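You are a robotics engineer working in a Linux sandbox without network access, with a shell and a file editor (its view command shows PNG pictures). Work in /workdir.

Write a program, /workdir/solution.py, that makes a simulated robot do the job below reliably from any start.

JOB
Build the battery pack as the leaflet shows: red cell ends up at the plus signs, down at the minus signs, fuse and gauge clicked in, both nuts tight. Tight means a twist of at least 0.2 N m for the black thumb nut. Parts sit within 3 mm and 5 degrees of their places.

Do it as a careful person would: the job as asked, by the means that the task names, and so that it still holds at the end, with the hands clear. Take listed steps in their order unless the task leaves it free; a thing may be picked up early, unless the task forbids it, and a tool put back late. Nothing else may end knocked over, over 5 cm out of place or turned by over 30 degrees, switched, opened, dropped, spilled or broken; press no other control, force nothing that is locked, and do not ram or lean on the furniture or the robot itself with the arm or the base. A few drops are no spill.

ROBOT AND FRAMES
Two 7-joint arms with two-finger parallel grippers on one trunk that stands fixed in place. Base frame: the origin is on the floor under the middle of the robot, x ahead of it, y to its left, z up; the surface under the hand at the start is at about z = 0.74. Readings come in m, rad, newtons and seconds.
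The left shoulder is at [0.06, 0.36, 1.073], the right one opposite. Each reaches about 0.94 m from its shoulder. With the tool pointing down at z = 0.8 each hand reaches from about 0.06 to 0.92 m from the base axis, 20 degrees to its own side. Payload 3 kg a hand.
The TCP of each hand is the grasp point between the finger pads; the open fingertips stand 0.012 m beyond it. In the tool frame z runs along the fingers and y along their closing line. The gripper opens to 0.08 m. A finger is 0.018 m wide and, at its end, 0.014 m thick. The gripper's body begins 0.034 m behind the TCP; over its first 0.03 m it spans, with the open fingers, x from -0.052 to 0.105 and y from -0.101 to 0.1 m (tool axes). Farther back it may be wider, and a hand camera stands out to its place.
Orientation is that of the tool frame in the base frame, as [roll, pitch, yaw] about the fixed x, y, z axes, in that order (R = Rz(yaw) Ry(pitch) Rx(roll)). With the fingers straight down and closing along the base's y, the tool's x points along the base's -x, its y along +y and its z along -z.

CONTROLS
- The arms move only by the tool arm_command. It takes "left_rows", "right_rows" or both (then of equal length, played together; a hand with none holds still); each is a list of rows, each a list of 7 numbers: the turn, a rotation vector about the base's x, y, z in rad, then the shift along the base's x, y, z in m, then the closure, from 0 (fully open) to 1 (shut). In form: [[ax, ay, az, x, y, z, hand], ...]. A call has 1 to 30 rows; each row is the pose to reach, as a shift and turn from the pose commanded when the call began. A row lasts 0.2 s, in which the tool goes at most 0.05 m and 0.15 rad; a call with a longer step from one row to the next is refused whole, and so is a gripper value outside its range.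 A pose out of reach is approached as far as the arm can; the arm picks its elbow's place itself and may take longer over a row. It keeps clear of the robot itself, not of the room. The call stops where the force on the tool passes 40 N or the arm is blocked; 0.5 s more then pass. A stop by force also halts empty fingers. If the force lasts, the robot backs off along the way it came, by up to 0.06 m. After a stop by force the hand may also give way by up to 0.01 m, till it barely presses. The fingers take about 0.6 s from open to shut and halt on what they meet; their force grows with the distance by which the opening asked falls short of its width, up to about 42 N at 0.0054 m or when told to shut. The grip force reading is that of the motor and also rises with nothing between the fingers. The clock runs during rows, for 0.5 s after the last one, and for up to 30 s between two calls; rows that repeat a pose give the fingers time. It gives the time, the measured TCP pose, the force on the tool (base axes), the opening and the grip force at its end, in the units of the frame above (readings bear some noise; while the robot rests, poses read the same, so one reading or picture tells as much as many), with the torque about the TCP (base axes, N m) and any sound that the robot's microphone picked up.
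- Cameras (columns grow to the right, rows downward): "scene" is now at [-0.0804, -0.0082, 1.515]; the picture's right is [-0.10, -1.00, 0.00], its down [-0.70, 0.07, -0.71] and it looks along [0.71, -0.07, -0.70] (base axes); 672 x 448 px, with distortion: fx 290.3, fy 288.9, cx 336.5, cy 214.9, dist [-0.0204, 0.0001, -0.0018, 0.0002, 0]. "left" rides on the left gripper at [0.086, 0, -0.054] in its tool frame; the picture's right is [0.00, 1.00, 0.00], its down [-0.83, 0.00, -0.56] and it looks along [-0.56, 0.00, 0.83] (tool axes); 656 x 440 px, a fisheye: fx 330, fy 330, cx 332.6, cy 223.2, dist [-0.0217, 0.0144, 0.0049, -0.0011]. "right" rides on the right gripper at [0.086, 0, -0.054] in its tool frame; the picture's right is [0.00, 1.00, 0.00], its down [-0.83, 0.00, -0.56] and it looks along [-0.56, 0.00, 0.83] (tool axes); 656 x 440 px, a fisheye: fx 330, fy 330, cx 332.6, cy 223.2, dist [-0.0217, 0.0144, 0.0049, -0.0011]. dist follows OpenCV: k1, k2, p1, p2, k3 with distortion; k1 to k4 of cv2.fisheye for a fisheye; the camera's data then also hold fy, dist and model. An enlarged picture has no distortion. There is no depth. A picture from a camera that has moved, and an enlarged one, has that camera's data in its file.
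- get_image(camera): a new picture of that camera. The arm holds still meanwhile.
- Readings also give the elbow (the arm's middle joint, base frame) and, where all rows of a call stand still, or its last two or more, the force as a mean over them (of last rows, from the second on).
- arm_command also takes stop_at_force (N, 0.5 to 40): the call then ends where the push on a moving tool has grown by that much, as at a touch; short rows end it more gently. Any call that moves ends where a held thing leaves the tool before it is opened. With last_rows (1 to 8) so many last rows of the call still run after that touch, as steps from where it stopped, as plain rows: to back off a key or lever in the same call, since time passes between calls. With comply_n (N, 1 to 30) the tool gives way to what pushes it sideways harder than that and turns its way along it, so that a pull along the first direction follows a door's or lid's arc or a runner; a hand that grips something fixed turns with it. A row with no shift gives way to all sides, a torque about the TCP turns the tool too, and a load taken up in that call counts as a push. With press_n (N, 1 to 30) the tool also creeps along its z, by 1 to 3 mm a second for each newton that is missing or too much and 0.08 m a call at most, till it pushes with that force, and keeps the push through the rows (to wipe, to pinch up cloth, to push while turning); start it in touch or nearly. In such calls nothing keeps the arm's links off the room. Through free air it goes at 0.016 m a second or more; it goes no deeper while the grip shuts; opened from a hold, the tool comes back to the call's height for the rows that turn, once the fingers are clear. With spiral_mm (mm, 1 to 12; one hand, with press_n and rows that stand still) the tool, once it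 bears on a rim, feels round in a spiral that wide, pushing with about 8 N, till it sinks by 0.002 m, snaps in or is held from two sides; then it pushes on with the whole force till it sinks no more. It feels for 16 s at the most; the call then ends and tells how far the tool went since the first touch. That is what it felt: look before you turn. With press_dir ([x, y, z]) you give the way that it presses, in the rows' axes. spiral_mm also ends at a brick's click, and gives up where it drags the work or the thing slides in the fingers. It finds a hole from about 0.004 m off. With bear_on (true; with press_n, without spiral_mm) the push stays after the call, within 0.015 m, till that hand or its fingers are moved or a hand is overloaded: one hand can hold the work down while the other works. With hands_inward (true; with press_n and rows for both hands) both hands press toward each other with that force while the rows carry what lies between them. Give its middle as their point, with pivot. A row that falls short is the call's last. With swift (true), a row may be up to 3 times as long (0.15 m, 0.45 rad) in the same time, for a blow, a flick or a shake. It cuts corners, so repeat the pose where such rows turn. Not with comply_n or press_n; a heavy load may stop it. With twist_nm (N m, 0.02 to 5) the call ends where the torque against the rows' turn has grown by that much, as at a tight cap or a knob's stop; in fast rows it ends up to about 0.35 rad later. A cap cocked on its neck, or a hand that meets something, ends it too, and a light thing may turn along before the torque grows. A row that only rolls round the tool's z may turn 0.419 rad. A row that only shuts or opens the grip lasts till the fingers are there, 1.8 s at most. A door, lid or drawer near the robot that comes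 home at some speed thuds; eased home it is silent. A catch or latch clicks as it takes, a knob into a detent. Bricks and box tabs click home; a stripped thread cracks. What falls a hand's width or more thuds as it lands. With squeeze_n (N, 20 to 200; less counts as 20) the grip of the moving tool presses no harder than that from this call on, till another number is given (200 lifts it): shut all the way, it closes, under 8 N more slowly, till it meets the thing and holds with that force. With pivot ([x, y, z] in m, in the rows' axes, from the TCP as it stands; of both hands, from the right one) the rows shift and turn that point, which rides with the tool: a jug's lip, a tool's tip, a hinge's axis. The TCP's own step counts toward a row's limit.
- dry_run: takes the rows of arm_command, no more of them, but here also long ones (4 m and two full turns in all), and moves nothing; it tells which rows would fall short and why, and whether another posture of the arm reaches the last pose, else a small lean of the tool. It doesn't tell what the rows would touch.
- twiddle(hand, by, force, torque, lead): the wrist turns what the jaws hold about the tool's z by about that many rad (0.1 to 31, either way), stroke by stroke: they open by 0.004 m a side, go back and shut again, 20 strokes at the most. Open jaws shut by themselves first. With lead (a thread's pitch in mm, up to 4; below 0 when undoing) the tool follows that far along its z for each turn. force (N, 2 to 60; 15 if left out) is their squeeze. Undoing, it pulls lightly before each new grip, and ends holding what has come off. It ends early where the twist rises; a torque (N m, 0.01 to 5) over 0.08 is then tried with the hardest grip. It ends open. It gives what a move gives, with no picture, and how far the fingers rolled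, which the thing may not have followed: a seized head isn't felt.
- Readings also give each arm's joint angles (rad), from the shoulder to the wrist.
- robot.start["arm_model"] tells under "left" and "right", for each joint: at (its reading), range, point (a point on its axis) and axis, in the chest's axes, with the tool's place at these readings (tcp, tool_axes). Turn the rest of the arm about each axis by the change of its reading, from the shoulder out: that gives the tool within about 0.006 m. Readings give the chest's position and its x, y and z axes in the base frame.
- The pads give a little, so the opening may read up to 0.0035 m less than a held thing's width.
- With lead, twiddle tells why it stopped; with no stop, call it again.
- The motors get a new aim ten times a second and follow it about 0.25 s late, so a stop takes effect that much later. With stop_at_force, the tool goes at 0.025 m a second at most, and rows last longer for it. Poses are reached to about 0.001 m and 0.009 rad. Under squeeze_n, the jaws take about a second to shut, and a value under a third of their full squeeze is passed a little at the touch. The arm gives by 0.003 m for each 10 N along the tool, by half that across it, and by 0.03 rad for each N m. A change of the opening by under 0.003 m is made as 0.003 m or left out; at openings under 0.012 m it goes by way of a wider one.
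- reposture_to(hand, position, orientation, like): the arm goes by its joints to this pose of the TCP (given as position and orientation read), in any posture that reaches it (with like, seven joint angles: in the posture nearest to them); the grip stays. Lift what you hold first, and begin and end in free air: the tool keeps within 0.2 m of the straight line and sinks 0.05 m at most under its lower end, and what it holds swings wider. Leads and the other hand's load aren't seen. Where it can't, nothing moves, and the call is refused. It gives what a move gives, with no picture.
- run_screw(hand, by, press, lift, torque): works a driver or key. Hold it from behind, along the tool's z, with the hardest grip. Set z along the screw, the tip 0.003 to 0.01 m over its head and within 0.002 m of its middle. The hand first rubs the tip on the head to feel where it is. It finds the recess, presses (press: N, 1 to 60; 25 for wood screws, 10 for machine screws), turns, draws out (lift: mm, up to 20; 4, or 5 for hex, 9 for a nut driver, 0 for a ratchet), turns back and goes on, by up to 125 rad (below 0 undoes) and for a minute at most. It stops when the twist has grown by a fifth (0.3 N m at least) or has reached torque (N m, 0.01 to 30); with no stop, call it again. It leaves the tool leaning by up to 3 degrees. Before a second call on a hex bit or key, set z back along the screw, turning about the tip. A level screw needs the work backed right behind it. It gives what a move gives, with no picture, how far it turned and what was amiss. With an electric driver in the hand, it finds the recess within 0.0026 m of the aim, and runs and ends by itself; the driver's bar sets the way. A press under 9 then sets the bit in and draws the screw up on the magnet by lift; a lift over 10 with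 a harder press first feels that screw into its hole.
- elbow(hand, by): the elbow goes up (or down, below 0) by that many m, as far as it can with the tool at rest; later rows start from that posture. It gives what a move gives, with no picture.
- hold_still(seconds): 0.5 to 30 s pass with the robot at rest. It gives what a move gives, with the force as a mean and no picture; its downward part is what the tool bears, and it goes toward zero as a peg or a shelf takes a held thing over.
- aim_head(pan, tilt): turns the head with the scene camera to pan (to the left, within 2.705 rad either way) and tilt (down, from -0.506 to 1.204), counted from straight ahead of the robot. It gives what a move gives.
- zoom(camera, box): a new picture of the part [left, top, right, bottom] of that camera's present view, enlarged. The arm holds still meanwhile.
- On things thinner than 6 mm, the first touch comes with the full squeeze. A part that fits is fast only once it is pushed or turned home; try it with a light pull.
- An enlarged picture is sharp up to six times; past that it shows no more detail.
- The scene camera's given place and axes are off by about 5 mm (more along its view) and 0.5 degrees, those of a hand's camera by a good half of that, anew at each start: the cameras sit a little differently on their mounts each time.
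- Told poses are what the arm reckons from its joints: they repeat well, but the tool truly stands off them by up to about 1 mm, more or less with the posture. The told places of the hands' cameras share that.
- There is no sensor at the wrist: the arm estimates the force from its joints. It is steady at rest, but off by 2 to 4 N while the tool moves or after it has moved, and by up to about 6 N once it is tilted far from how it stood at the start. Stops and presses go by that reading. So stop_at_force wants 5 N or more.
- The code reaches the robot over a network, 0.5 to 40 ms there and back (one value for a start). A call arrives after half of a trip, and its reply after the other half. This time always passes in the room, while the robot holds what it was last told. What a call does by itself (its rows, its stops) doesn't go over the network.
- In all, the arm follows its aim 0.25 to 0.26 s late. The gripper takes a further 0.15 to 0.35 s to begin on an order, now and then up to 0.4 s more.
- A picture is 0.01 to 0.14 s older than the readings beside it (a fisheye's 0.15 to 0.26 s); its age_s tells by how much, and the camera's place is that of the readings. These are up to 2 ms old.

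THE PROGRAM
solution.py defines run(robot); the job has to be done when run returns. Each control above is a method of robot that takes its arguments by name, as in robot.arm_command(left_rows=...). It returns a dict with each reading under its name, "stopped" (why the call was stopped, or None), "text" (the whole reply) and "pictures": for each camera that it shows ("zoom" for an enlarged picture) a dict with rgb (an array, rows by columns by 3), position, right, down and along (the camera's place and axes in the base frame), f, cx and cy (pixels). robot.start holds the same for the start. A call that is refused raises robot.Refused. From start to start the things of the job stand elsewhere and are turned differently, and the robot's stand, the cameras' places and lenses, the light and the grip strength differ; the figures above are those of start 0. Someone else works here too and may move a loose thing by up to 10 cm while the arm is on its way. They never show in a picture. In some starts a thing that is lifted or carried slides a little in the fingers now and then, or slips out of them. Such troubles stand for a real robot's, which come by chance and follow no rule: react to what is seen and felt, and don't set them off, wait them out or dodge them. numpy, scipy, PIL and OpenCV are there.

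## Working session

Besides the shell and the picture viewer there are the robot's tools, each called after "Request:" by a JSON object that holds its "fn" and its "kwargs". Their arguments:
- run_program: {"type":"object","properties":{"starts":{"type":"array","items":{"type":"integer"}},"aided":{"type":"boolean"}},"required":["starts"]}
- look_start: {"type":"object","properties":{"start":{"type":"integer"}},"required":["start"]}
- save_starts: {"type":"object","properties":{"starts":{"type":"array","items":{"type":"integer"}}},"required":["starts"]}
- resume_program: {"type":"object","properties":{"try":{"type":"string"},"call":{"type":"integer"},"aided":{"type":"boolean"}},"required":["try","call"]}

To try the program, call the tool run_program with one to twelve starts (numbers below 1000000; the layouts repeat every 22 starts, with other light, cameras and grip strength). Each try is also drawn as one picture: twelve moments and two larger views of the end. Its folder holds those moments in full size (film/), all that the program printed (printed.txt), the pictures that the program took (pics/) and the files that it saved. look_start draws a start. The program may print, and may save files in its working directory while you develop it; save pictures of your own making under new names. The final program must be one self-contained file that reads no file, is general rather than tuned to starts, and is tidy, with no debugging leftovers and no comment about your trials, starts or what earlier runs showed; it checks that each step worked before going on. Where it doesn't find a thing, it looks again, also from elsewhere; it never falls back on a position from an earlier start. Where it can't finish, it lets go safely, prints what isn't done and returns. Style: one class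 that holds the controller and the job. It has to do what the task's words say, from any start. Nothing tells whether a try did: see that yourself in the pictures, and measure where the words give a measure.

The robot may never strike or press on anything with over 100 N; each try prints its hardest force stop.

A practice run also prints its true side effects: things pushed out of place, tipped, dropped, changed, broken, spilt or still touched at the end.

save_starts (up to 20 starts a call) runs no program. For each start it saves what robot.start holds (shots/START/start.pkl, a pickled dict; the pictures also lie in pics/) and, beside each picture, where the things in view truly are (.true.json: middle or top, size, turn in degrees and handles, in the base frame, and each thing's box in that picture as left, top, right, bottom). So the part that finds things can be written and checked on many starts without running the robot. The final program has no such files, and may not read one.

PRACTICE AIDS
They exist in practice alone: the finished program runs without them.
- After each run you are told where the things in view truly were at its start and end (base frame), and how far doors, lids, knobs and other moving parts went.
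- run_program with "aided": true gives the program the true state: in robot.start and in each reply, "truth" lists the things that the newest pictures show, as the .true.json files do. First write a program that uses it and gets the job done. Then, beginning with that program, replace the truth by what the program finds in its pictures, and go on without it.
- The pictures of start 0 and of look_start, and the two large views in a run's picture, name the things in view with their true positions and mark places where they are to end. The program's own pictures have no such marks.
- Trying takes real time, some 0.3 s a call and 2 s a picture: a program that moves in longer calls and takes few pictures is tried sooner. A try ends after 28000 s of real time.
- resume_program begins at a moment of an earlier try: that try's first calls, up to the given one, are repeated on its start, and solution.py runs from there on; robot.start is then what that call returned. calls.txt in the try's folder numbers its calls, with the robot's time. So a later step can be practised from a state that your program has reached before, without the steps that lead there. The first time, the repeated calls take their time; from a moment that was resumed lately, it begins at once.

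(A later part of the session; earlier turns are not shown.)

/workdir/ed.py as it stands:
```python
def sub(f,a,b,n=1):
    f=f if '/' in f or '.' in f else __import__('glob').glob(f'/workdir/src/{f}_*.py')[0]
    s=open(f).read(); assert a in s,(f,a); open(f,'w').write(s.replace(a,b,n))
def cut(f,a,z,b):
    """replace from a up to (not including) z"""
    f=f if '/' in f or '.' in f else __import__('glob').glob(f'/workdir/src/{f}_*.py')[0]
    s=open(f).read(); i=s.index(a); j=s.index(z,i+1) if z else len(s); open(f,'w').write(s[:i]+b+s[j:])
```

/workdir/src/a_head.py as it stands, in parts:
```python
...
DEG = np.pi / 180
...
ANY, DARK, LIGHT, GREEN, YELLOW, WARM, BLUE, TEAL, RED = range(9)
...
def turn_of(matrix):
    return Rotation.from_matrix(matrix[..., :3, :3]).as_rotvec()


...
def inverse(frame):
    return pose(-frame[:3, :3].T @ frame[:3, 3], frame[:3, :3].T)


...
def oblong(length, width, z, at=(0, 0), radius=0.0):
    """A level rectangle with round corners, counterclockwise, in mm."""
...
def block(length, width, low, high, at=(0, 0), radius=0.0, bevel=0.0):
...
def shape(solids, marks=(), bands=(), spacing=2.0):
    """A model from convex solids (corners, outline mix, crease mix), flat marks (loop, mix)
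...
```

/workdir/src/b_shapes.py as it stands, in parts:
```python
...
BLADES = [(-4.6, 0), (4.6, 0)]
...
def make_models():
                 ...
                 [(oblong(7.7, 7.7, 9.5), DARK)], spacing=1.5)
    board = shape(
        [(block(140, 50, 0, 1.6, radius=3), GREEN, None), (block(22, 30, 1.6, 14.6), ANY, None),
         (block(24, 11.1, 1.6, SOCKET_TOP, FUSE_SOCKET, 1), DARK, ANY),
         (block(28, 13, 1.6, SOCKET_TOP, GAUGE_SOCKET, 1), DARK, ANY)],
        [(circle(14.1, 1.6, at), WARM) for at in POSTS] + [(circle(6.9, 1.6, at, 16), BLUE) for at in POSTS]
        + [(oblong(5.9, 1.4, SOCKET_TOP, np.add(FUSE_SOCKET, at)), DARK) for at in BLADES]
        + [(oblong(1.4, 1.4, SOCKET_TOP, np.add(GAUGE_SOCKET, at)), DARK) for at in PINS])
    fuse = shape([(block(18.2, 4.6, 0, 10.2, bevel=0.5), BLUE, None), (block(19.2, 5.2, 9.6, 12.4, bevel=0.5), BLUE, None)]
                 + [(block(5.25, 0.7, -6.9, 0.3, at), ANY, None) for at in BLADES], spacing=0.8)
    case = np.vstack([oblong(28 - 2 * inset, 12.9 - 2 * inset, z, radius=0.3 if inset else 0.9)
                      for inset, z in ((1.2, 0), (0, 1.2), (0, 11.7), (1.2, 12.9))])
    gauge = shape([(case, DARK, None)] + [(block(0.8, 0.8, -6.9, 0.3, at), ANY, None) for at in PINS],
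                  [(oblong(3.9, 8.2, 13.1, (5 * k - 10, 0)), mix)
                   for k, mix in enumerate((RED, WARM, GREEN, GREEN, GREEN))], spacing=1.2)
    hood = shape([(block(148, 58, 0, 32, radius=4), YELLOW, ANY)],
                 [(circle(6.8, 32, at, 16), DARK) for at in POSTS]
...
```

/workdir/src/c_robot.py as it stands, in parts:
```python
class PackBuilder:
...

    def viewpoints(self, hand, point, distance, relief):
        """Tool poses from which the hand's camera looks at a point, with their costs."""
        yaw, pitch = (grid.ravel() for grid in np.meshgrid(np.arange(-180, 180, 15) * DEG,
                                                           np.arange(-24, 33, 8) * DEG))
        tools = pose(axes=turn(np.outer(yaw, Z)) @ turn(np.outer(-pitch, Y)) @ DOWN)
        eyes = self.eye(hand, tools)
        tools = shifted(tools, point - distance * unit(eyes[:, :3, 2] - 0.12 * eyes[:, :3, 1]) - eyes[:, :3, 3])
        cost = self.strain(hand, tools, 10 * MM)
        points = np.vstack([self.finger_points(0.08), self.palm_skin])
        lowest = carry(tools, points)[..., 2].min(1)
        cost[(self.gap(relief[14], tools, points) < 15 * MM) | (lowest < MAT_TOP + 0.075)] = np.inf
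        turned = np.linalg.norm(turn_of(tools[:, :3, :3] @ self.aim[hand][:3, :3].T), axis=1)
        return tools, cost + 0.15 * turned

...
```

```bash
cd /workdir; cat src/g_handle.py src/h_plug.py src/i_job.py
```

```text
    # ------------------------------------------------------------ taking and placing

    def lower(self, hand, goal, step=2.5 * MM, force=7):
        """Moves gently to a pose unless something is touched; returns how far above it the tool is then."""
        self.glide(hand, goal, step, stop_at_force=force)
        return self.tool(hand)[2, 3] - goal[2, 3]

    def press(self, hand, force, rows=3, **options):
        self.play(hand, [self.aim[hand]] * rows, press_n=force, press_dir=[0, 0, -1], **options)
        self.aim[hand] = shifted(self.aim[hand], -0.3 * MM * force * Z)

    def rise(self, hand, height):
        self.glide(hand, shifted(self.aim[hand], height * Z), 0.015, rest=2)
        self.settle(hand)

    def apart(self, kind, one, other):
        """How far two places of a part are from each other, in m and degrees, its symmetry aside."""
        turned = one @ self.kinds[kind]["spins"]
        angle = np.linalg.norm(turn_of(turned[:, :3, :3] @ other[:3, :3].T), axis=1).min()
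        if kind in ("cell", "nut"):
            angle = np.arccos(np.clip(one[:3, 2] @ other[:3, 2], -1, 1))
        return np.linalg.norm(self.middle(kind, one) - self.middle(kind, other)), angle / DEG

    def forget(self, part):
        """Strikes out a part that is not where it was thought to be, and looks for it."""
        self.parts = [other for other in self.parts if other is not part]
        self.seek(self.middle(part["kind"], part["place"]) * [1, 1, 0] + MAT_TOP * Z)

    def take(self, hop):
        """Looks at the part from just above and grips it; returns whether it is in the hand."""
        part, hand = hop["part"], hop["hand"]
        kind, opening = part["kind"], hop["width"] + PLAY
        grip = inverse(part["place"]) @ hop["take"]
        height = max(0.035, 0.014 - self.gap(self.relief()[5], hop["take"], self.finger_points(opening)))
        self.travel(hand, shifted(hop["take"], height * Z), opening)
        view = self.snap(hand, self.middle(kind, part["place"]), self.kinds[kind]["radius"] + 0.012)
        place, match = self.examine(kind, part["place"], [view], part, coloured=False)
        if match < 0.4:
            self.forget(part)
            return False
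        moved, turned = self.apart(kind, place, part["place"])
        part["place"] = place
        if moved > 5 * MM or turned > 6:
            return False
        tool = place @ grip
        self.glide(hand, shifted(tool, height * Z))
        feel = 1.5 * MM * (kind == "fuse" and abs(place[2, 2]) < 0.5)
        self.lower(hand, shifted(tool, 4 * MM * Z), 4 * MM)
        short = self.lower(hand, shifted(tool, -feel * Z), MM, 5)
        if short < 3.5 * MM + feel:
            if feel:
                self.glide(hand, shifted(self.tool(hand), 0.7 * MM * Z))
            offset = inverse(tool) @ self.tool(hand)
            self.set_jaws(hand, 0)
            least = max(2 * MM, hop["width"] * (0.4 if hop["rough"] else 1) - 4.5 * MM)
            if least < self.opening(hand) < hop["width"] + 2 * MM:
                self.held[hand] = (part, grip @ pose(offset[:3, 3] * [1, 0, 1], turn(turn_of(offset) * Y)))
                return True
            self.set_jaws(hand, opening)
        part["failed"].append(hop["take"])
        self.rise(hand, height)
        return False

    def check_grip(self, hand, view, rough):
        """Measures how the held part sits between the fingers."""
        part, grip = self.held[hand]
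        model, tool = self.models[part["kind"]], view["tool"]
        others, expected = self.around(tool[:3, 3], part), tool @ inverse(grip)
        spread = (4, 2, 4, 10, 10, 15) if rough else (3, 1, 3, 1, 5, 1)
        best = (None, 0.0)
        for pitch, slide, aside in product((0, 12, -12, 25, -25), (0, -2, 2, 5, 10), (0, 2.5, -2.5)):
            if best[1] < (0.5 if pitch else 0.7) and not (pitch and aside):
                guess = nudged(expected, spreads((aside, 0, slide, 0, pitch, 0)), tool)
                place, share = self.fit(model, guess, [view], others, spread, 3, tool)
                share -= 0.3 * np.linalg.norm(turn_of(inverse(place) @ expected))
                best = max(best, (place, share), key=lambda found: found[1])
        if best[1] < 0.3 or self.opening(hand) < 2 * MM:
            raise RuntimeError(f"the {part['kind']} is not held as it should be")
        self.held[hand] = (part, inverse(best[0]) @ tool)

    def hover(self, hand, place, aside=0.0, rough=False):
        """Takes the held part to just above all that stands round a place, and checks the grip there.

        Returns a picture of both, and the height."""
        part, grip = self.held[hand]
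        facts, relief = self.kinds[part["kind"]], self.relief([part])
        height = max(0.0, -self.gap(relief[14], place, facts["skin"])) + 0.009
        over = shifted(place, height * Z - aside * self.holder[:3, 1])
        self.travel(hand, over @ grip)
        middle = (self.middle(part["kind"], over) + place[:3, 3]) / 2
        view = self.snap(hand, middle, facts["radius"] + 0.02 + height / 3)
        self.check_grip(hand, view, rough)
        return view, height

    def drift(self, hand, view, support, near):
        """The small motion that takes a support (model, place) to where the picture shows it."""
        part, grip = self.held[hand]
        others = [item for item in self.around(near, part) if item[0] is not support[0]]
        others.append((self.models[part["kind"]], view["tool"] @ inverse(grip)))
        place, share = self.fit(*support, [view], others, (1.5, 1.5, 1, 0.2, 0.2, 0.4), 3, pose(near))
        return place @ inverse(support[1]) if share > 0.35 else pose()

    def touch(self, point, hands):
        """Sets the shut fingertips on a point from above; returns the hand and how far above the point they are."""
        yaw, pitch = (grid.ravel() for grid in np.meshgrid(np.arange(-180, 180, 15) * DEG, np.arange(-32, 33, 4) * DEG))
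        tools = pose(axes=turn(np.outer(yaw, Z)) @ turn(np.outer(pitch, Y)) @ DOWN)
        tips = carry(tools, np.array([[-6.5, 0, 12], [6.5, 0, 12]]) * MM)
        tools = shifted(tools, point - np.where((abs(pitch) < 0.05)[:, None], tips.mean(1), tips[
            np.arange(len(tips)), tips[..., 2].argmin(1)]))
        cost = self.crowding(self.relief(), shifted(tools, 3 * MM * Z), np.zeros(len(tools))) + (pitch / 0.3) ** 2
        costs = np.array([cost + self.strain(hand, tools) for hand in hands])
        side, best = np.unravel_index(costs.argmin(), costs.shape)
        if not np.isfinite(costs.min()):
            raise RuntimeError("no finger reaches there")
        self.travel(hands[side], shifted(tools[best], 0.02 * Z), 0.0)
        return hands[side], self.lower(hands[side], shifted(tools[best], -8 * MM * Z), 1.5 * MM, 5) - 8 * MM

    def let_go(self, hand, opening):
        part, grip = self.held[hand]
        part["place"], self.held[hand] = self.tool(hand) @ inverse(grip), None
        self.set_jaws(hand, opening)

    def set_down(self, hand, place, rough):
        """Lowers the held part until it touches the mat at a place."""
        view, height = self.hover(hand, place, rough=rough)
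        tool = shifted(view["tool"], -height * Z) if rough else place @ self.held[hand][1]
        self.glide(hand, shifted(tool, height * Z), 0.02, rest=1)
        self.lower(hand, shifted(tool, -4 * MM * Z), 1.5 * MM, 5)

    def park(self, hand):
        """Sets the held part down on a free spot of the mat, as it hangs in the fingers, and lets go."""
        part, grip = self.held[hand]
        relief, hanging = self.relief([part]), inverse(self.holder) @ self.tool(hand) @ inverse(grip)
        rests = spun(np.arange(0, 360, 360 / min(12, self.kinds[part["kind"]]["turns"]))) @ pose(axes=hanging[:3, :3])
        tools = self.clearings(part["kind"], rests, relief) @ grip
        tools = np.concatenate([shifted(tools, lift * MM * Z) for lift in (3, 8, 16)])
        cost = (self.strain(hand, shifted(tools, 0.04 * Z)) + self.strain(hand, tools) + 300 * tools[:, 2, 3]
                + self.crowding(relief, tools, np.full(len(tools), self.opening(hand) + PLAY)))
        if not np.isfinite(cost).any():
            raise RuntimeError(f"there is no room to set the {part['kind']} down")
        self.travel(hand, shifted(tools[cost.argmin()], 0.03 * Z))
        self.lower(hand, shifted(tools[cost.argmin()], -0.02 * Z), 2 * MM, 5)
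        self.let_go(hand, self.opening(hand) + PLAY)

    def put(self, hand, place, support):
        """Lowers the held part to a place on or in its support (model, place), feeling for it if need be."""
        kind = self.held[hand][0]["kind"]
        for _ in range(4):
            view, height = self.hover(hand, place, 0.055 * (self.kinds[kind]["radius"] > 0.05))
            tool = self.drift(hand, view, support, place[:3, 3]) @ place @ self.held[hand][1]
            self.glide(hand, shifted(tool, height * Z), 0.02, rest=1)
            self.settle(hand)
            for _ in range(3):
                if self.lower(hand, tool, 1.2 * MM if kind == "gauge" else 2.5 * MM) < 2 * MM:
                    return
                before = self.tool(hand)
                self.press(hand, 8, spiral_mm=3)
                if self.tool(hand)[2, 3] < tool[2, 3] + 2 * MM:
                    return
                if before[2, 3] - self.tool(hand)[2, 3] < 3 * MM:
                    break
                tool[:2, 3] = self.tool(hand)[:2, 3]
        raise RuntimeError(f"the {kind} does not go in")

    # ------------------------------------------------------------ plugging in

    def distance(self, hand, tools):
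        """How near a hand comes to the other one at each of these poses."""
        other = self.OTHER[hand]
        points = np.vstack([self.finger_points(0.08), self.finger_points(0.0), self.palm_skin])[::3]
        tree = cKDTree(carry(self.tool(other), points))
        return tree.query(carry(tools, points), distance_upper_bound=0.2)[0].min(1)

    def insight(self, model, place, view, others):
        """How firmly a view fixes a model's shifts (by mm) and turns (by degrees), as an information matrix."""
        line = self.outline(model, place, view, others)
        slopes = np.stack([((self.pixels(view, carry(nudged(place, change), line["point"])) - line["pixel"])
                            * line["normal"]).sum(1) for change in np.diag(spreads(np.ones(6)))], 1)
        return slopes.T @ (slopes * line["weight"][:, None])

    def watch(self, hand, seat):
        """Brings the free hand to where its camera adds most to the view of the hand that holds a plug."""
        other, (part, grip), view = self.OTHER[hand], self.held[hand], self.snap(hand, seat[:3, 3], 0.03)
        model, place, relief = self.models[part["kind"]], view["tool"] @ inverse(grip), self.relief([part])
        others = self.around(seat[:3, 3], part, 0.12)
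        known = self.insight(model, place, view, others) + np.diag([1, 1, 1, 0.1, 0.1, 0.1])
        tips = np.array([[1, 0, 0, 0, -0.12, 0], [0, 1, 0, 0.12, 0, 0], [0, 0, 0, 0, 0, 0.12]])
        options = []
        for distance in (0.2, 0.27, 0.35):
            tools, costs = self.viewpoints(other, seat[:3, 3], distance, relief)
            tools, costs = tools[np.isfinite(costs)], costs[np.isfinite(costs)]
            for tool, cost, gap in zip(tools, costs, self.distance(other, tools)):
                if gap > 0.05:
                    eye = dict(view, pose=self.eye(other, tool), f=2000, centre=np.zeros(2))
                    eye["centre"] = 328 - self.pixels(eye, seat[:3, 3])
                    doubt = np.linalg.inv(known + self.insight(model, place, eye, others))
                    slots = self.outline(self.models["socket"], seat, eye, others + [(model, place)])
                    options.append((0.15 * cost + 0.5 * np.log(np.trace(tips @ doubt @ tips.T)) - slots["seen"], tool))
        for _, tool in sorted(options, key=lambda option: option[0])[:20]:
            poses = self.route(other, tool, relief, 0.08)
            if poses and self.distance(other, np.array(poses)).min() > 0.04:
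                self.closure[other] = 0.0
                self.play(other, poses + [tool] * 2)
                return True
        return False

    def line_up(self, hand, base, socket, hands):
        """Measures the held plug and the thing it goes into with these hands' cameras.

        Returns the tool's pose at which the plug is home."""
        part, grip = self.held[hand]
        model, tool, about = self.models[part["kind"]], self.tool(hand), pose((base["place"] @ socket)[:3, 3])
        views = [self.snap(eye, about[:3, 3] + 6 * MM * Z, 0.028) for eye in hands]
        plug = tool @ inverse(grip)

        def scene(values):
            sights = []
            for view in views:
                error = nudged(pose(), values[12:] * (view["hand"] != hand), about)
                below = (self.models[base["kind"]], error @ nudged(base["place"], values[:6], about))
                above = (model, error @ nudged(plug, values[6:12]))
                fingers = [(screen, error @ where) for screen, where in views[0]["screens"]]
                sights += [(*below, view, [above, self.scenery[0]] + fingers), (*above, view, [below] + fingers)]
            return sights

        spread = spreads((1, 1, 1, 0.5, 0.5, 0.5, 1, 1, 1, 3, 3, 3, 1.5, 1.5, 1.5, 0.2, 0.2, 0.2))
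        values, share = self.adjust(scene, spread, np.array([3, 2, 1.4, 1, 0.6, 0.4, 0.4]) * MM)
        if share > 0.4:
            self.held[hand] = (part, inverse(nudged(plug, values[6:12])) @ tool)
            base["place"] = nudged(base["place"], values[:6], about)
        return base["place"] @ socket @ self.held[hand][1]

    def feed(self, hand, home, start, firmly):
        """Steps the tool straight down toward home; firmly, until the plug snaps in. Returns whether it is in.

        The board rocks if the push strays toward its front, so the arm's sideways give is made good at each step."""
        give = 0.15 * MM * (Z + home[:3, 2] * home[2, 2]) * [1, 1, 0]
        unloaded, trim = self.force(hand)[2], (self.aim[hand] - home)[:3, 3] * [1, 1, 0]
        height, load, off = start, 0.0, self.tool(hand)[:3, 3] - home[:3, 3]
        while load < (32 if firmly else 4) and height > (-22 if firmly else -0.5) * MM:
            trim += 0.5 * (0.4 * MM * self.holder[:3, 1] * (firmly and load > 3) - off) * [1, 1, 0]
            if self.play(hand, [shifted(home, trim + height * Z - give * max(0, load - 2))] * 2) or self.now.get("heard"):
                break
            load, off = self.force(hand)[2] - unloaded, self.tool(hand)[:3, 3] - home[:3, 3]
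            height -= (0.8 if load < 5 else 1.3) * MM
        return "snap" in str(self.now.get("heard")) if firmly else self.tool(hand)[2, 3] < home[2, 3] + 1.5 * MM

    def plug(self, hand, base, socket):
        """Puts the held plug into the board or the stand, at the place socket in that thing's frame."""
        kind, firmly = self.held[hand][0]["kind"], base["kind"] == "board"
        clear = (10 if firmly else 7) * MM
        self.hover(hand, base["place"] @ socket)
        self.glide(hand, shifted(self.line_up(hand, base, socket, [hand]), (clear + 2 * MM) * Z), 0.01, rest=2)
        hands = [hand] + [self.OTHER[hand]] * self.watch(hand, base["place"] @ socket)
        for _ in range(4):
            for _ in range(2):
                home = self.line_up(hand, base, socket, hands)
                self.glide(hand, shifted(home, clear * Z), 5 * MM, rest=2)
                self.settle(hand)
            if self.feed(hand, home, clear - 0.8 * MM, firmly):
                return
            self.glide(hand, shifted(home, clear * Z), 2 * MM, rest=2)
        raise RuntimeError(f"the {kind} does not go into the {base['kind']}")

    # ------------------------------------------------------------ the job

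    def steps(self):
        """The leaflet's steps as (name, kind, seats)."""
        centre = [(0, 0)]
        steps = [("cells with the red end up", "cell", PLUS_SLOTS, pose()),
                 ("cells with the red end down", "cell", MINUS_SLOTS, FLIPPED),
                 ("frame", "frame", centre, pose()), ("link plates", "link", PEGS, pose()),
                 ("board", "board", centre, pose()), ("fuse", "fuse", [FUSE_SOCKET], pose()),
                 ("gauge", "gauge", [GAUGE_SOCKET], pose()), ("hood", "hood", centre, pose()),
                 ("thumb nuts", "nut", POSTS, pose())]
        return [(name, kind, [self.spot(*at, SEATS[kind]) @ stand for at in places]) for name, kind, places, stand in steps]

    def loose(self, kind, seat):
        return [part for part in self.parts if part["kind"] == kind and not part["built"]
                and (kind != "cell" or part["place"][2, 2] * seat[2, 2] > -0.5)]

    def vacant(self, kind, seats):
        return [seat for seat in seats if not any(
            part["built"] and part["kind"] == kind and np.linalg.norm(part["place"][:2, 3] - seat[:2, 3]) < 0.008
            for part in self.parts)]

    def next_hop(self, kind, seats):
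        """The best hop that brings a loose part of this kind nearer to one of the seats."""
        lifts = np.array(self.kinds[kind].get("lifts", [0])) * MM
        goals = np.array([shifted(seat, lift * Z) for seat in seats for lift in lifts])
        hops = [self.plan(part, goals, np.tile(lifts - lifts[0], len(seats)) / 0.01) for part in self.loose(kind, seats[0])]
        return min(filter(None, hops), key=lambda hop: hop["cost"], default=None)

    def deliver(self, hop):
        """Brings the held part to the hop's place, by the means that suit it."""
        hand, place, kind = hop["hand"], hop["place"], hop["part"]["kind"]
        if hop["purpose"] == "stage":
            self.set_down(hand, place, hop["rough"])
        elif hop["purpose"] == "nest" and kind == "fuse":
            stand = dict(kind="stand", place=self.spot(*FUSE_STAND))
            self.plug(hand, stand, inverse(stand["place"]) @ place)
        elif hop["purpose"] == "nest":
            self.put(hand, place, min(self.scenery, key=lambda item: np.linalg.norm((item[1] - place)[:2, 3])))
        elif kind in SOCKETS:
            board = next(part for part in self.parts if part["kind"] == "board")
            self.plug(hand, board, inverse(self.spot(0, 0, SEATS["board"])) @ place)
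        else:
            frame = (self.models["frame"], self.spot(0, 0, SEATS["frame"]))
            self.put(hand, place, frame if kind == "link" else self.scenery[0])

    def resting(self, hop, seats):
        """Where a part should come to rest when it is let go at the end of a hop."""
        kind, place = hop["part"]["kind"], hop["place"]
        if hop["purpose"] == "goal":
            seat = min(seats, key=lambda seat: np.linalg.norm((seat - place)[:2, 3]))
            return pose(seat[:3, 3], place[:3, :3])
        return self.spot(*FUSE_STAND) if hop["purpose"] == "nest" and kind == "fuse" else place

    def confirm(self, part, place, views, strict):
        """Whether the pictures show a part at this place; if so, its place is brought up to date."""
        kind = part["kind"]
        spread = (2, 2, 0.4 if len(views) == 1 else 2, 2, 2, 0.01 if kind == "cell" else 3)
        found, match = self.fit(self.models[kind], place, views, self.around(place[:3, 3], part), spread)
        moved, turned = self.apart(kind, found, place)
        if match > 0.4 and (not strict or moved < 2.5 * MM and turned < 4):
            part["place"] = found
        return part["place"] is found

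    def review(self, hop, seats):
        """Looks at how the part has come to lie; it counts as built only if it is seen in its seat."""
        part, hand, strict = hop["part"], hop["hand"], hop["purpose"] == "goal"
        place = self.resting(hop, seats)
        middle, radius = self.middle(part["kind"], place), self.kinds[part["kind"]]["radius"] + 0.012
        there = np.linalg.norm((part["place"] - place)[:2, 3]) < 0.02
        if there and not self.confirm(part, place, [self.snap(hand, middle, radius)], strict):
            views = [self.look(middle, radius, 0.2, (0.45, side, -1)) for side in (0.55, -0.55)]
            there = any(views) and self.confirm(part, place, list(filter(None, views)), strict)
        if there:
            part["built"] = strict
        else:
            self.forget(part)

    def perform(self, hop, seats=()):
        """Carries out a hop. After a mishap the part is set down, or looked for, and left for a new try."""
        hand, other = hop["hand"], self.OTHER[hop["hand"]]
        try:
            if not self.take(hop):
                return
            self.deliver(hop)
            self.let_go(hand, hop["width"] + PLAY)
        except RuntimeError as mishap:
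            print(mishap)
            hop["part"]["failed"].append(hop["take"])
            if not self.held[hand]:
                return
            self.hold_on(hand)
        self.retire(other)
        self.rise(hand, 0.045)
        self.review(hop, seats)

    def hold_on(self, hand):
        """Empties a hand after a mishap: what it still holds is set down on the mat."""
        try:
            self.play(hand, [self.aim[hand]] * 4)
            if self.opening(hand) > 2 * MM:
                self.park(hand)
        except RuntimeError:
            self.play(hand, [self.aim[hand]] * 4)
            if self.opening(hand) > 2 * MM:
                raise
        if self.held[hand]:
            self.let_go(hand, 0.03)

    def build(self, steps):
        for name, kind, seats in steps:
            for _ in range(8 * len(seats)):
                if self.vacant(kind, seats):
                    hop = self.next_hop(kind, self.vacant(kind, seats))
                    if hop is None:
                        raise RuntimeError(f"no way to fit the {name}")
                    self.perform(hop, seats)
```

```bash
cd /workdir; cat dev_tail.py; cat t2.py; echo ------; cat t9.py; echo -----; cat q1.py; echo ----; cat lo.sh; ls runs
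```

```text
import pickle, os, time, sys, traceback
np.set_printoptions(precision=1, suppress=True, linewidth=170)
def lean_of(t): return int(round(np.linalg.norm(swing_and_yaw(t)[0]) / DEG))
class Dev(PackBuilder):
    count = 0
    KEEP = ('holder', 'skew', 'mount', 'parts', 'held', 'aim', 'closure', 'arrivals', 'leaflet', 'mat_colour', 'count', 'lens')
    def __init__(self, robot, state=None):
        global print
        print = lambda *a, p=print: (self.out.write('PRINT ' + ' '.join(map(str, a)) + '\n'), p(f'[{self.count}]', *a))
        self.out = open('log.txt', 'w'); self.fits = []; self.views = []; self.t0 = time.time(); self.quiet = 0
        if state:
            S = pickle.load(open(state, 'rb')); start = robot.start
            robot.start = dict(start, pictures=S['lens'])
        super().__init__(robot)
        if state:
            self.__dict__.update(S); self.lay_out()
    def save(self, why=''):
        pickle.dump({k: getattr(self, k) for k in self.KEEP}, open(f'state{self.count}.pkl', 'wb')); self.say('STATE', self.count, why)
    def say(self, *a, loud=False):
        t = ' '.join(f'{x:.2f}' if isinstance(x, (float, np.floating)) else str(x) for x in a)
        self.out.write(f"[{self.count} {self.now['time']:.0f}s] {t}\n"); self.out.flush()
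        if loud: print(t)
    def loc(self, p):
        q = inverse(self.holder) @ p
        return f"{q[:3, 3] * 1e3} tilt {np.degrees(np.arccos(min(1, abs(q[2, 2])))):.1f} yaw {np.degrees(np.arctan2(q[1, 0], q[0, 0])):.1f}"
    def call(self, control, **arguments):
        reply = super().call(control, **arguments)
        self.count += 1
        extra = {k: v for k, v in reply.items() if k not in ('text', 'pictures', 'truth', 'time', 'stopped') and not k.startswith(('left', 'right', 'chest', 'head')) and v}
        extra.pop('stop', 0); extra = {k: v for k, v in extra.items() if not k.startswith(('stop', 'the left tool', 'the right tool'))}
        if reply.get('stopped') and 'stop_at_force' not in arguments or extra: self.say('  reply:', str(reply.get('stopped')).split('): ')[-1].split(';')[0][:120], str(extra)[:300])
        self.last = reply
        return reply
    def view_of(self, hand, picture):
        v = super().view_of(hand, picture); v['number'] = self.count + 0; v['age'] = picture.get('age_s', 0); v['width'] = self.opening(hand)
        self.views.append({k: x for k, x in v.items() if k not in ('log', 'screens')})
        return v
    def fit(self, model, place, views, others=(), *a, **k):
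        r = super().fit(model, place, views, others, *a, **k)
        if not self.quiet:
            name = lambda m: next((n for n, x in self.models.items() if x is m), None)
            self.fits.append(dict(view=[v['number'] for v in views], kind=name(model), start=place, place=r[0], share=r[1], others=[(name(m), p) for m, p in others if name(m)]))
            d = r[0] @ inverse(place)
            if not self.mute: self.say('    fit', name(model), 'v', *[v['number'] for v in views], r[1], 'moved', (r[0][:3, 3] - place[:3, 3]) * 1e3, turn_of(d) / DEG)
        return r
    def hush(name):
        def f(self, *a, **k):
            self.quiet += 1
            try: return getattr(PackBuilder, name)(self, *a, **k)
            finally: self.quiet -= 1
        return f
    scan, calibrate, find_leaflet, find_holder = map(hush, ('scan', 'calibrate', 'find_leaflet', 'find_holder'))
    def study(self, kind, place, *a):
        r = super().study(kind, place, *a); self.say('  study', kind, self.loc(r[0]), r[1]); return r
    def forget(self, part):
        self.say('FORGET', part['kind'], self.loc(part['place']), loud=True); super().forget(part)
        self.say('  now', self.parts[-1]['kind'], self.loc(self.parts[-1]['place']), 'missing', self.missing(), loud=True)
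    def lower(self, hand, goal, *a, **k):
        r = super().lower(hand, goal, *a, **k)
        self.say('  lower', 'STOP' if self.last['stopped'] else '', 'short', r * 1e3, 'xy', (self.tool(hand) - goal)[:2, 3] * 1e3, 'F', np.array(self.now[hand + '_ft_force'])); return r
    def press(self, hand, force, *a, **k):
        t = self.tool(hand); r = super().press(hand, force, *a, **k)
        self.say('  press', force, k, 'moved', (self.tool(hand) - t)[:3, 3] * 1e3, 'F', np.array(self.now[hand + '_ft_force'])); return r
    def set_jaws(self, hand, o):
        super().set_jaws(hand, o); self.say('  jaws', o * 1e3, '->', self.opening(hand) * 1e3)
    def perform(self, hop, *a):
        self.save()
        self.say('HOP', hop['part']['kind'], hop['hand'], hop['purpose'], 'rough' * int(hop['rough']), 'cost', hop['cost'], 'lean', lean_of(hop['take']), lean_of(hop['place'] @ inverse(hop['part']['place']) @ hop['take']), 'from', self.loc(hop['part']['place']), 'real', int(time.time() - self.t0))
        r = super().perform(hop, *a)
        self.say('  ended', self.loc(hop['part']['place']), 'built' * hop['part']['built']); return r
    def adjust(self, scene, spread, *a, **k):
        r = super().adjust(scene, spread, *a, **k)
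        if len(spread) == 18: self.lined = scene(r[0]), r[0], r[1]
        return r
    def line_up(self, hand, base, k, hands):
        r = super().line_up(hand, base, k, hands); sights, values, share = self.lined
        name = lambda m: next((n for n, x in self.models.items() if x is m), None)
        for m, p, v, o in sights:
            self.fits.append(dict(view=[v['number']], kind=name(m), start=p, place=p, share=share, others=[(name(m), p) for m, p in o if name(m)]))
        q = inverse(base['place'] @ k) @ self.tool(hand) @ inverse(self.held[hand][1]) @ pose(-6.9 * MM * Z)
        self.say('  line_up', share, 'tip', q[:3, 3] * 1e3, turn_of(q) / DEG, 'values', values / spreads(np.ones(18))); return r
    feeding = film = None
    def feed(self, hand, home, *a):
        self.feeding = home; self.trace = []
        try: r = super().feed(hand, home, *a)
        finally: self.feeding = None; self.say('  fed', ' '.join(self.trace))
        self.say('  feed ->', r); return r
    def play(self, hand, poses, **k):
        r = super().play(hand, poses, **k)
        if self.feeding is not None:
            H = self.holder[:3, :3].T; o = H @ (self.tool(hand) - self.feeding)[:3, 3] * 1e3; f = H @ self.force(hand)
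            self.trace.append(f'{o[2]:.1f}:{f[2]:.0f}({o[0]:.1f},{o[1]:.1f}|{f[0]:.0f},{f[1]:.0f})')
            if self.film and f[2] > self.film:
                keep = self.now; self.film = f[2] + 4; [self.snap(h, self.feeding[:3, 3] - 0.012 * Z, 0.028) for h in self.SIDES]; self.now = keep; self.trace.append(f'<{self.count}>')
        return r
    def check_grip(self, hand, *a):
        g = self.held[hand][1]; n = len(self.fits); self.mute = 1
        try: super().check_grip(hand, *a)
        finally:
            self.mute = 0; d = inverse(self.held[hand][1]) @ inverse(inverse(g))
            self.say('  grip', self.held[hand][0]['kind'], 'v', a[0]['number'], 'best', max(f['share'] for f in self.fits[n:]), 'n', len(self.fits) - n, 'moved', (inverse(self.held[hand][1]) - inverse(g))[:3, 3] * 1e3, turn_of(d) / DEG)
    mute = 0
    def confirm(self, part, place, views, strict):
        r = super().confirm(part, place, views, strict); self.say('  confirm', r); return r
    def park(self, hand):
        self.say('PARK', loud=True); super().park(hand)
    def dump(self):
        keep = {k: v for k, v in self.__dict__.items() if k in ('holder', 'skew', 'mount', 'parts', 'views', 'fits', 'held')}
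        pickle.dump(keep, open('dump.pkl', 'wb'))
def run(robot):
    b=Dev(robot)
    try:
        b.survey(); b.say('holder',b.holder[:3,3]*1e3,'missing',b.missing())
        b.build(b.steps()[:5])
    except Exception: traceback.print_exc()
    b.save('end'); b.dump(); b.say('real',time.time()-b.t0,loud=True)
------
def run(robot):
    b=Dev(robot,'/workdir/runs/023_start8/state328.pkl');b.film=4
    try:
        name,kind,seats=b.steps()[5]
        b.perform(b.next_hop(kind,seats),seats)
    except Exception: traceback.print_exc()
    b.save('end');b.dump()
-----
__name__='x';exec(open('o7.py').read())
def world(s):
    setup(s);W=pickle.load(open(f'v/world{s}.pkl','rb'));b.leaflet=(b.models['leaflet'],W['leaflet']);b.lay_out()
    b.parts=[p for p in W['parts'] if p['kind']!='gauge']
    for t in truth(s):
        k,p=truepose(t)
        if k=='gauge' or (k=='cell' and all(np.linalg.norm(q['place'][:3,3]-p[:3,3])>.01 for q in b.parts)): b.parts.append(dict(kind=k,place=p,built=False))
    if 'gauge' in b.missing(): b.parts+=[p for p in W['parts'] if p['kind']=='gauge']
    for p in b.parts: p['failed']=[]
def lean(t): return int(round(np.linalg.norm(swing_and_yaw(t)[0])/DEG))
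for s in map(int,sys.argv[1:]):
    world(s);t=time.time();out=[]
    for name,kind,seats in b.steps():
        n=0
        while seats and n<12:
            n+=1;h=b.next_hop(kind,seats)
            if h is None: out.append(f'{kind}:NONE');h=dict(part=b.loose(kind,seats[0])[0],purpose='goal')
            else:
                h['put']=h['place']@inverse(h['part']['place'])@h['take']
                out.append(f"{kind[:2]}{h['hand'][0].upper()}{lean(h['take'])}/{lean(h['put'])}{'~'*int(h['rough'])}{'' if h['purpose']=='goal' else '>'+h['purpose'][0]}({h['cost']:.1f})")
                h['part']['place']=b.resting(h,seats)
            if h['purpose']=='goal':
                i=np.argmin([np.linalg.norm(x[:3,3]-h['part']['place'][:3,3]) for x in seats]);h['part'].update(place=seats.pop(i),built=True)
    print(s,round(time.time()-t),'s',' '.join(out[8:]),flush=True)
----
#!/bin/bash
# lo.sh RUN from to : compact log
awk -v a=${2:-0} -v z=${3:-99999} '{n=substr($1,2)+0; if(n>=a && n<=z) print}' runs/*$1/log.txt | grep -v -e STATE -e 'joints allow' | sed 's/  */ /g; s/ [0-9]*s\]/]/' | cut -c1-${W:-170}
002_start0
003_start0
004_start1
004_start2
004_start3
004_start4
005_start0
005_start10
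005_start5
005_start6
005_start7
005_start8
005_start9
006_start0
007_start0
007_start4
008_start1
008_start10
008_start2
008_start3
008_start5
008_start6
008_start7
008_start8
008_start9
009_start10
009_start8
010_start8
011_start8
012_start8
013_start8
014_start8
015_start8
016_start8
017_start8
018_start8
019_start8
020_start8
021_start8
022_start8
023_start8
024_start8
```

```bash
cd /workdir; cp -r src bak/src_024; ls; ls runs/023_start8 | head -30
```

```text
bak
build.py
d1.py
d2.py
d3.py
dev_tail.py
dimfit.py
dims.py
e1.py
e2.py
e3.py
ed.py
ex.py
g1.py
lg.py
lo.sh
m1.py
m2.py
m3.py
m4.py
mont.py
o1.py
o2.py
o3.py
o4.py
o5.py
o6.py
o7.py
o8.py
off.py
p1.py
p2.py
p3.py
p4.py
p5.py
p6.py
p7.py
pics
q1.py
q2.py
q3.py
runs
s1.py
shots
solution.py
src
start0
surveys.pkl
t1.py
t2.py
t3.py
t4.py
t5.py
t6.py
t7.py
t8.py
t9.py
tr.py
tri.py
v
vf.py
vl.py
vp.py
calls.txt
dump.pkl
film
film.png
log.txt
pics
printed.txt
solution.py
state280.pkl
state295.pkl
state328.pkl
state399.pkl
state412.pkl
```

View /workdir/start0/pics/000_scene.png

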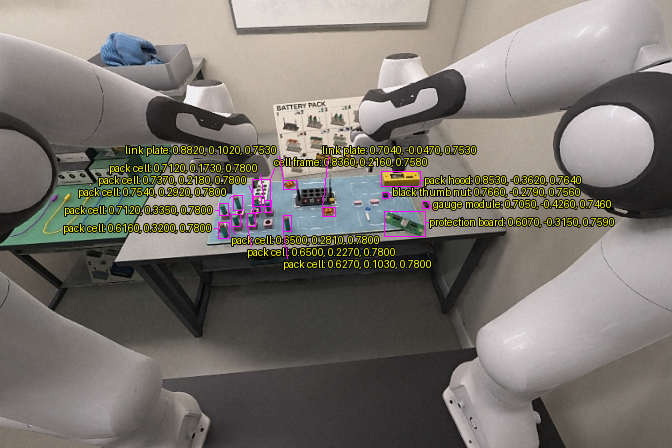

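```bash
cd /workdir; export OMP_NUM_THREADS=1; cat > /tmp/e.py <<'E'
import sys; sys.path.insert(0,'/workdir')
from ed import *
cut('b','    fuse = shape(','    case = ','''    fuse = shape([(block(18.3, 4.5, 0, 10.2, bevel=0.3), BLUE, None),
                  (block(19.3, 5.3, 9.6, 12.4, bevel=0.5), BLUE, None)]
                 + [(block(5.25, 0.7, -7, 0.3, at), ANY, None) for at in BLADES],
                 [(oblong(1.5, 1.6, 12.45, (x, 0)), WARM) for x in (7.2, -7.2)], spacing=0.8)
''')
sub('g','''                share -= 0.3 * np.linalg.norm(turn_of(inverse(place) @ expected))
''','''                change = inverse(place) @ expected
                share -= 0.3 * np.linalg.norm(turn_of(change)) + 15 * np.linalg.norm(change[:3, 3]) * (not rough)
''')
sub('c','def viewpoints(self, hand, point, distance, relief):','def viewpoints(self, hand, point, distance, relief, flattest=32):')
sub('c','np.arange(-24, 33, 8) * DEG))','np.arange(-24, flattest + 1, 8) * DEG))')
sub('h','self.viewpoints(other, seat[:3, 3], distance, relief)','self.viewpoints(other, seat[:3, 3], distance, relief, 48)')
E
python /tmp/e.py; grep -n "fed" runs/02[0-4]_start8/log.txt | cut -c1-900
```

```text
runs/020_start8/log.txt:39:[256 481s]     fed 9.20 [ 0.2 -0.1  9.2] F [0.6 0.5 1.2]
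runs/020_start8/log.txt:40:[257 482s]     fed 8.40 [ 0.3 -0.1  8.2] F [0.8 0.2 1. ]
runs/020_start8/log.txt:41:[258 482s]     fed 7.60 [ 0.3 -0.1  8.2] F [0.7 0.3 0.9]
runs/020_start8/log.txt:42:[259 483s]     fed 6.80 [0.3 0.  7.7] F [0.6 0.5 1.6]
runs/020_start8/log.txt:43:[260 484s]     fed 6.00 [-0.5 -0.4  7.1] F [ 1.  -0.3  2.8]
runs/020_start8/log.txt:44:[261 485s]     fed 5.20 [-0.4  0.3  6.6] F [1.2 0.2 3.6]
runs/020_start8/log.txt:45:[262 486s]     fed 4.40 [-0.3  0.1  6.1] F [ 1.2 -0.1  5.1]
runs/020_start8/log.txt:46:[263 487s]     fed 3.60 [0.3 0.1 5.9] F [ 1.2 -0.6  5.5]
runs/020_start8/log.txt:47:[264 488s]     fed 2.80 [0.4 0.1 5.7] F [ 0.7 -1.2  7. ]
runs/020_start8/log.txt:48:[265 489s]     fed 2.00 [0.4 0.1 5.7] F [ 0.8 -1.1  6.8]
runs/020_start8/log.txt:49:[266 490s]     fed 1.20 [ 0.4 -0.2  5.4] F [ 2.1 -2.2  8.6]
runs/020_start8/log.txt:50:[267 491s]     fed 0.40 [0.6 0.4 4.9] F [ 0.7 -3.7 11. ]
runs/020_start8/log.txt:51:[268 492s]     fed -0.40 [0.6 0.3 4.9] F [ 1.3 -2.5 10.8]
runs/020_start8/log.txt:52:[269 493s]     fed -1.20 [0.5 0.3 4.7] F [ 2.7 -3.2 11.4]
runs/020_start8/log.txt:53:[270 494s]     fed -2.00 [0.3 0.  4.2] F [ 2.3 -2.7 11.9]
runs/020_start8/log.txt:54:[271 494s]     fed -2.80 [0.3 0.  4.2] F [ 2.3 -2.7 11.9]
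runs/020_start8/log.txt:55:[272 495s]     fed -3.60 [0.4 0.8 3.2] F [ 1.8 -3.5 12. ]
runs/020_start8/log.txt:56:[273 496s]     fed -4.40 [0.4 0.8 3.2] F [ 2.  -3.3 11.7]
runs/020_start8/log.txt:58:[274 497s]     fed -5.20 [-0.2  0.9 -0.2] F [ 3.9 -2.8 19.9]
runs/021_start8/log.txt:44:[340 602s]   fed 6.3:2(0.2,0) 5.3:1(0.3,-0) 4.6:1(-0.6,-0) 3.5:1(-0.4,-1) 3.2:2(0.4,-0) 3.2:4(0.4,1) 3.1:5(0.2,2) 3.1:6(0.1,2)
runs/021_start8/log.txt:48:[354 612s]   fed 6.3:0(0.3,0) 5.3:1(0.2,1) 4.9:0(-0.3,0) 3.8:1(-0.3,-0) 3.3:2(-0.3,1) 3.1:3(0.2,-0) 3.1:5(0.2,-0)
runs/021_start8/log.txt:52:[368 623s]   fed 6.4:0(0.0,-1) 5.2:1(0.2,-1) 4.3:1(-0.1,-1) 4.4:1(-0.1,-1) 3.4:1(-0.1,-0) 3.3:3(0.0,-0) 3.2:5(0.0,-0)
runs/021_start8/log.txt:56:[382 633s]   fed 6.3:0(-0.1,-1) 5.2:0(-0.3,-0) 4.2:1(0.0,-0) 4.3:1(0.0,0) 3.3:1(-0.3,-0) 3.3:3(0.1,0) 3.2:5(0.1,-0)
runs/021_start8/log.txt:91:[437 729s]   fed 6.0:1(0.3,0) 4.9:2(0.4,0) 5.0:3(-1.0,0) 3.9:1(-0.0,0) 3.3:2(-0.2,-0) 3.3:4(-0.2,-0) 3.2:5(-0.2,-1) 3.0:7(0.2,-3)
runs/021_start8/log.txt:95:[453 741s]   fed 6.0:1(-0.0,1) 5.2:1(-0.0,1) 5.3:2(-0.1,1) 4.2:2(-0.0,1) 3.3:1(-0.0,1) 3.2:3(0.1,1) 3.2:5(0.1,1) 3.2:5(0.1,1) 3.1:7(0.1,0)
runs/021_start8/log.txt:99:[467 752s]   fed 5.6:3(-0.3,0) 5.7:3(-0.3,0) 4.7:3(0.0,1) 3.7:2(-0.1,1) 2.9:2(0.1,1) 2.8:4(0.1,1) 2.8:6(0.1,0)
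runs/021_start8/log.txt:103:[481 762s]   fed 6.4:1(-0.1,-0) 5.7:1(-0.1,0) 4.4:2(-0.0,1) 3.4:2(-0.0,1) 3.4:2(-0.1,1) 3.0:3(-0.0,1) 3.0:6(-0.0,0)
runs/021_start8/log.txt:138:[536 857s]   fed 5.9:2(0.3,-0) 5.1:2(-0.2,1) 5.3:2(-0.1,1) 3.4:1(0.2,0) 3.1:3(0.2,-0) 3.1:4(0.1,-0) 3.1:5(0.2,-0) 3.0:7(0.2,-0)
runs/021_start8/log.txt:142:[550 868s]   fed 5.9:1(-0.2,1) 4.8:2(-0.1,0) 5.0:2(-0.1,0) 3.9:1(-0.2,0) 3.2:2(-0.3,1) 3.2:4(0.7,1) 3.2:6(0.7,-0)
runs/021_start8/log.txt:146:[564 878s]   fed 6.3:1(-0.2,0) 5.3:1(-0.1,1) 4.2:2(-0.1,1) 4.3:1(0.0,1) 3.2:3(0.2,1) 3.1:4(0.1,1) 3.1:6(0.1,1)
runs/021_start8/log.txt:150:[578 889s]   fed 6.1:1(0.5,1) 4.8:2(0.5,0) 5.0:1(-0.5,1) 3.4:2(0.6,1) 3.4:3(-0.0,1) 3.4:4(-0.1,1) 3.4:6(-0.1,0)
runs/023_start8/log.txt:23:[324 573s]   fed 6.8:3(-0.2,0) 5.8:1(-0.2,0) 4.5:-0(-0.2,-0) 3.4:1(0.1,0) 3.6:1(0.2,-0) 2.5:2(0.0,0) 1.5:1(0.0,1) 0.4:1(0.0,-1) 0.4:2(-0.1,-1)
runs/023_start8/log.txt:39:[367 624s]   fed 9.5:0(0.0,1) 8.1:0(0.1,2) 8.2:0(0.1,2) 7.0:0(-0.1,2) 5.8:1(0.1,2) 5.9:0(0.1,2) 4.7:2(0.1,2) 4.7:3(0.0,1) 4.7:5(0.0,1) 5.0:7(1.2,-0) 4.5:7(0.3,1) 4.6:8(0.8,-0) 4.3:10(0.0,-1) 4.4:10(0.3,-1) 4.5:11(0.8,-1) 4.4:13(0.4,-1) 4.5:14(0.9,-3) 4.5:16(0.9,-2) 4.5:15(0.8,-1) 4.0:33(0.2,-2)
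runs/023_start8/log.txt:44:[395 649s]   fed 8.9:0(-0.3,1) 8.0:0(-0.3,0) 6.9:1(-0.3,0) 7.0:1(-0.3,0) 6.4:3(0.3,1) 6.4:3(0.2,1) 5.9:5(-0.2,-0) 5.9:7(-0.2,-0) 6.1:7(0.5,-0) 5.9:9(0.1,-0) 6.0:11(0.4,-1) 6.0:12(0.6,-2) 5.8:12(-0.2,-1) 5.8:13(-0.0,-2) 5.8:15(0.2,-2) 5.8:17(0.3,-2) 4.0:16(-0.6,-4) 4.0:17(-0.4,-6) 4.0:19(-0.3,-7) 4.0:19(-0.4,-6) 1.3:0(1.5,0)
runs/024_start8/log.txt:12:[368 620s]   fed 9.8:-1(0.5,-0.2|-0,1) 8.8:-0(-0.6,-0.2|1,1) 8.0:1(0.7,-0.2|0,2) 7.4:1(-0.1,-0.1|1,1) 7.2:2(-0.2,-0.1|0,1) 6.2:3(-0.3,-0.4|-1,1) 5.8:5(-0.1,-0.1|-0,-1) <356> 5.8:5(-0.1,-0.2|-1,-1) 5.5:8(-0.2,0.0|-1,-2) 5.1:10(-0.2,0.0|-0,-2) <361> 4.3:12(-0.1,0.2|-0,-5) 3.6:12(-0.2,0.1|-0,-6) 3.1:15(-0.2,0.1|0,-7) <366> 3.0:16(-0.1,0.1|1,-7) -0.4:13(-0.0,0.2|0,-6)
```

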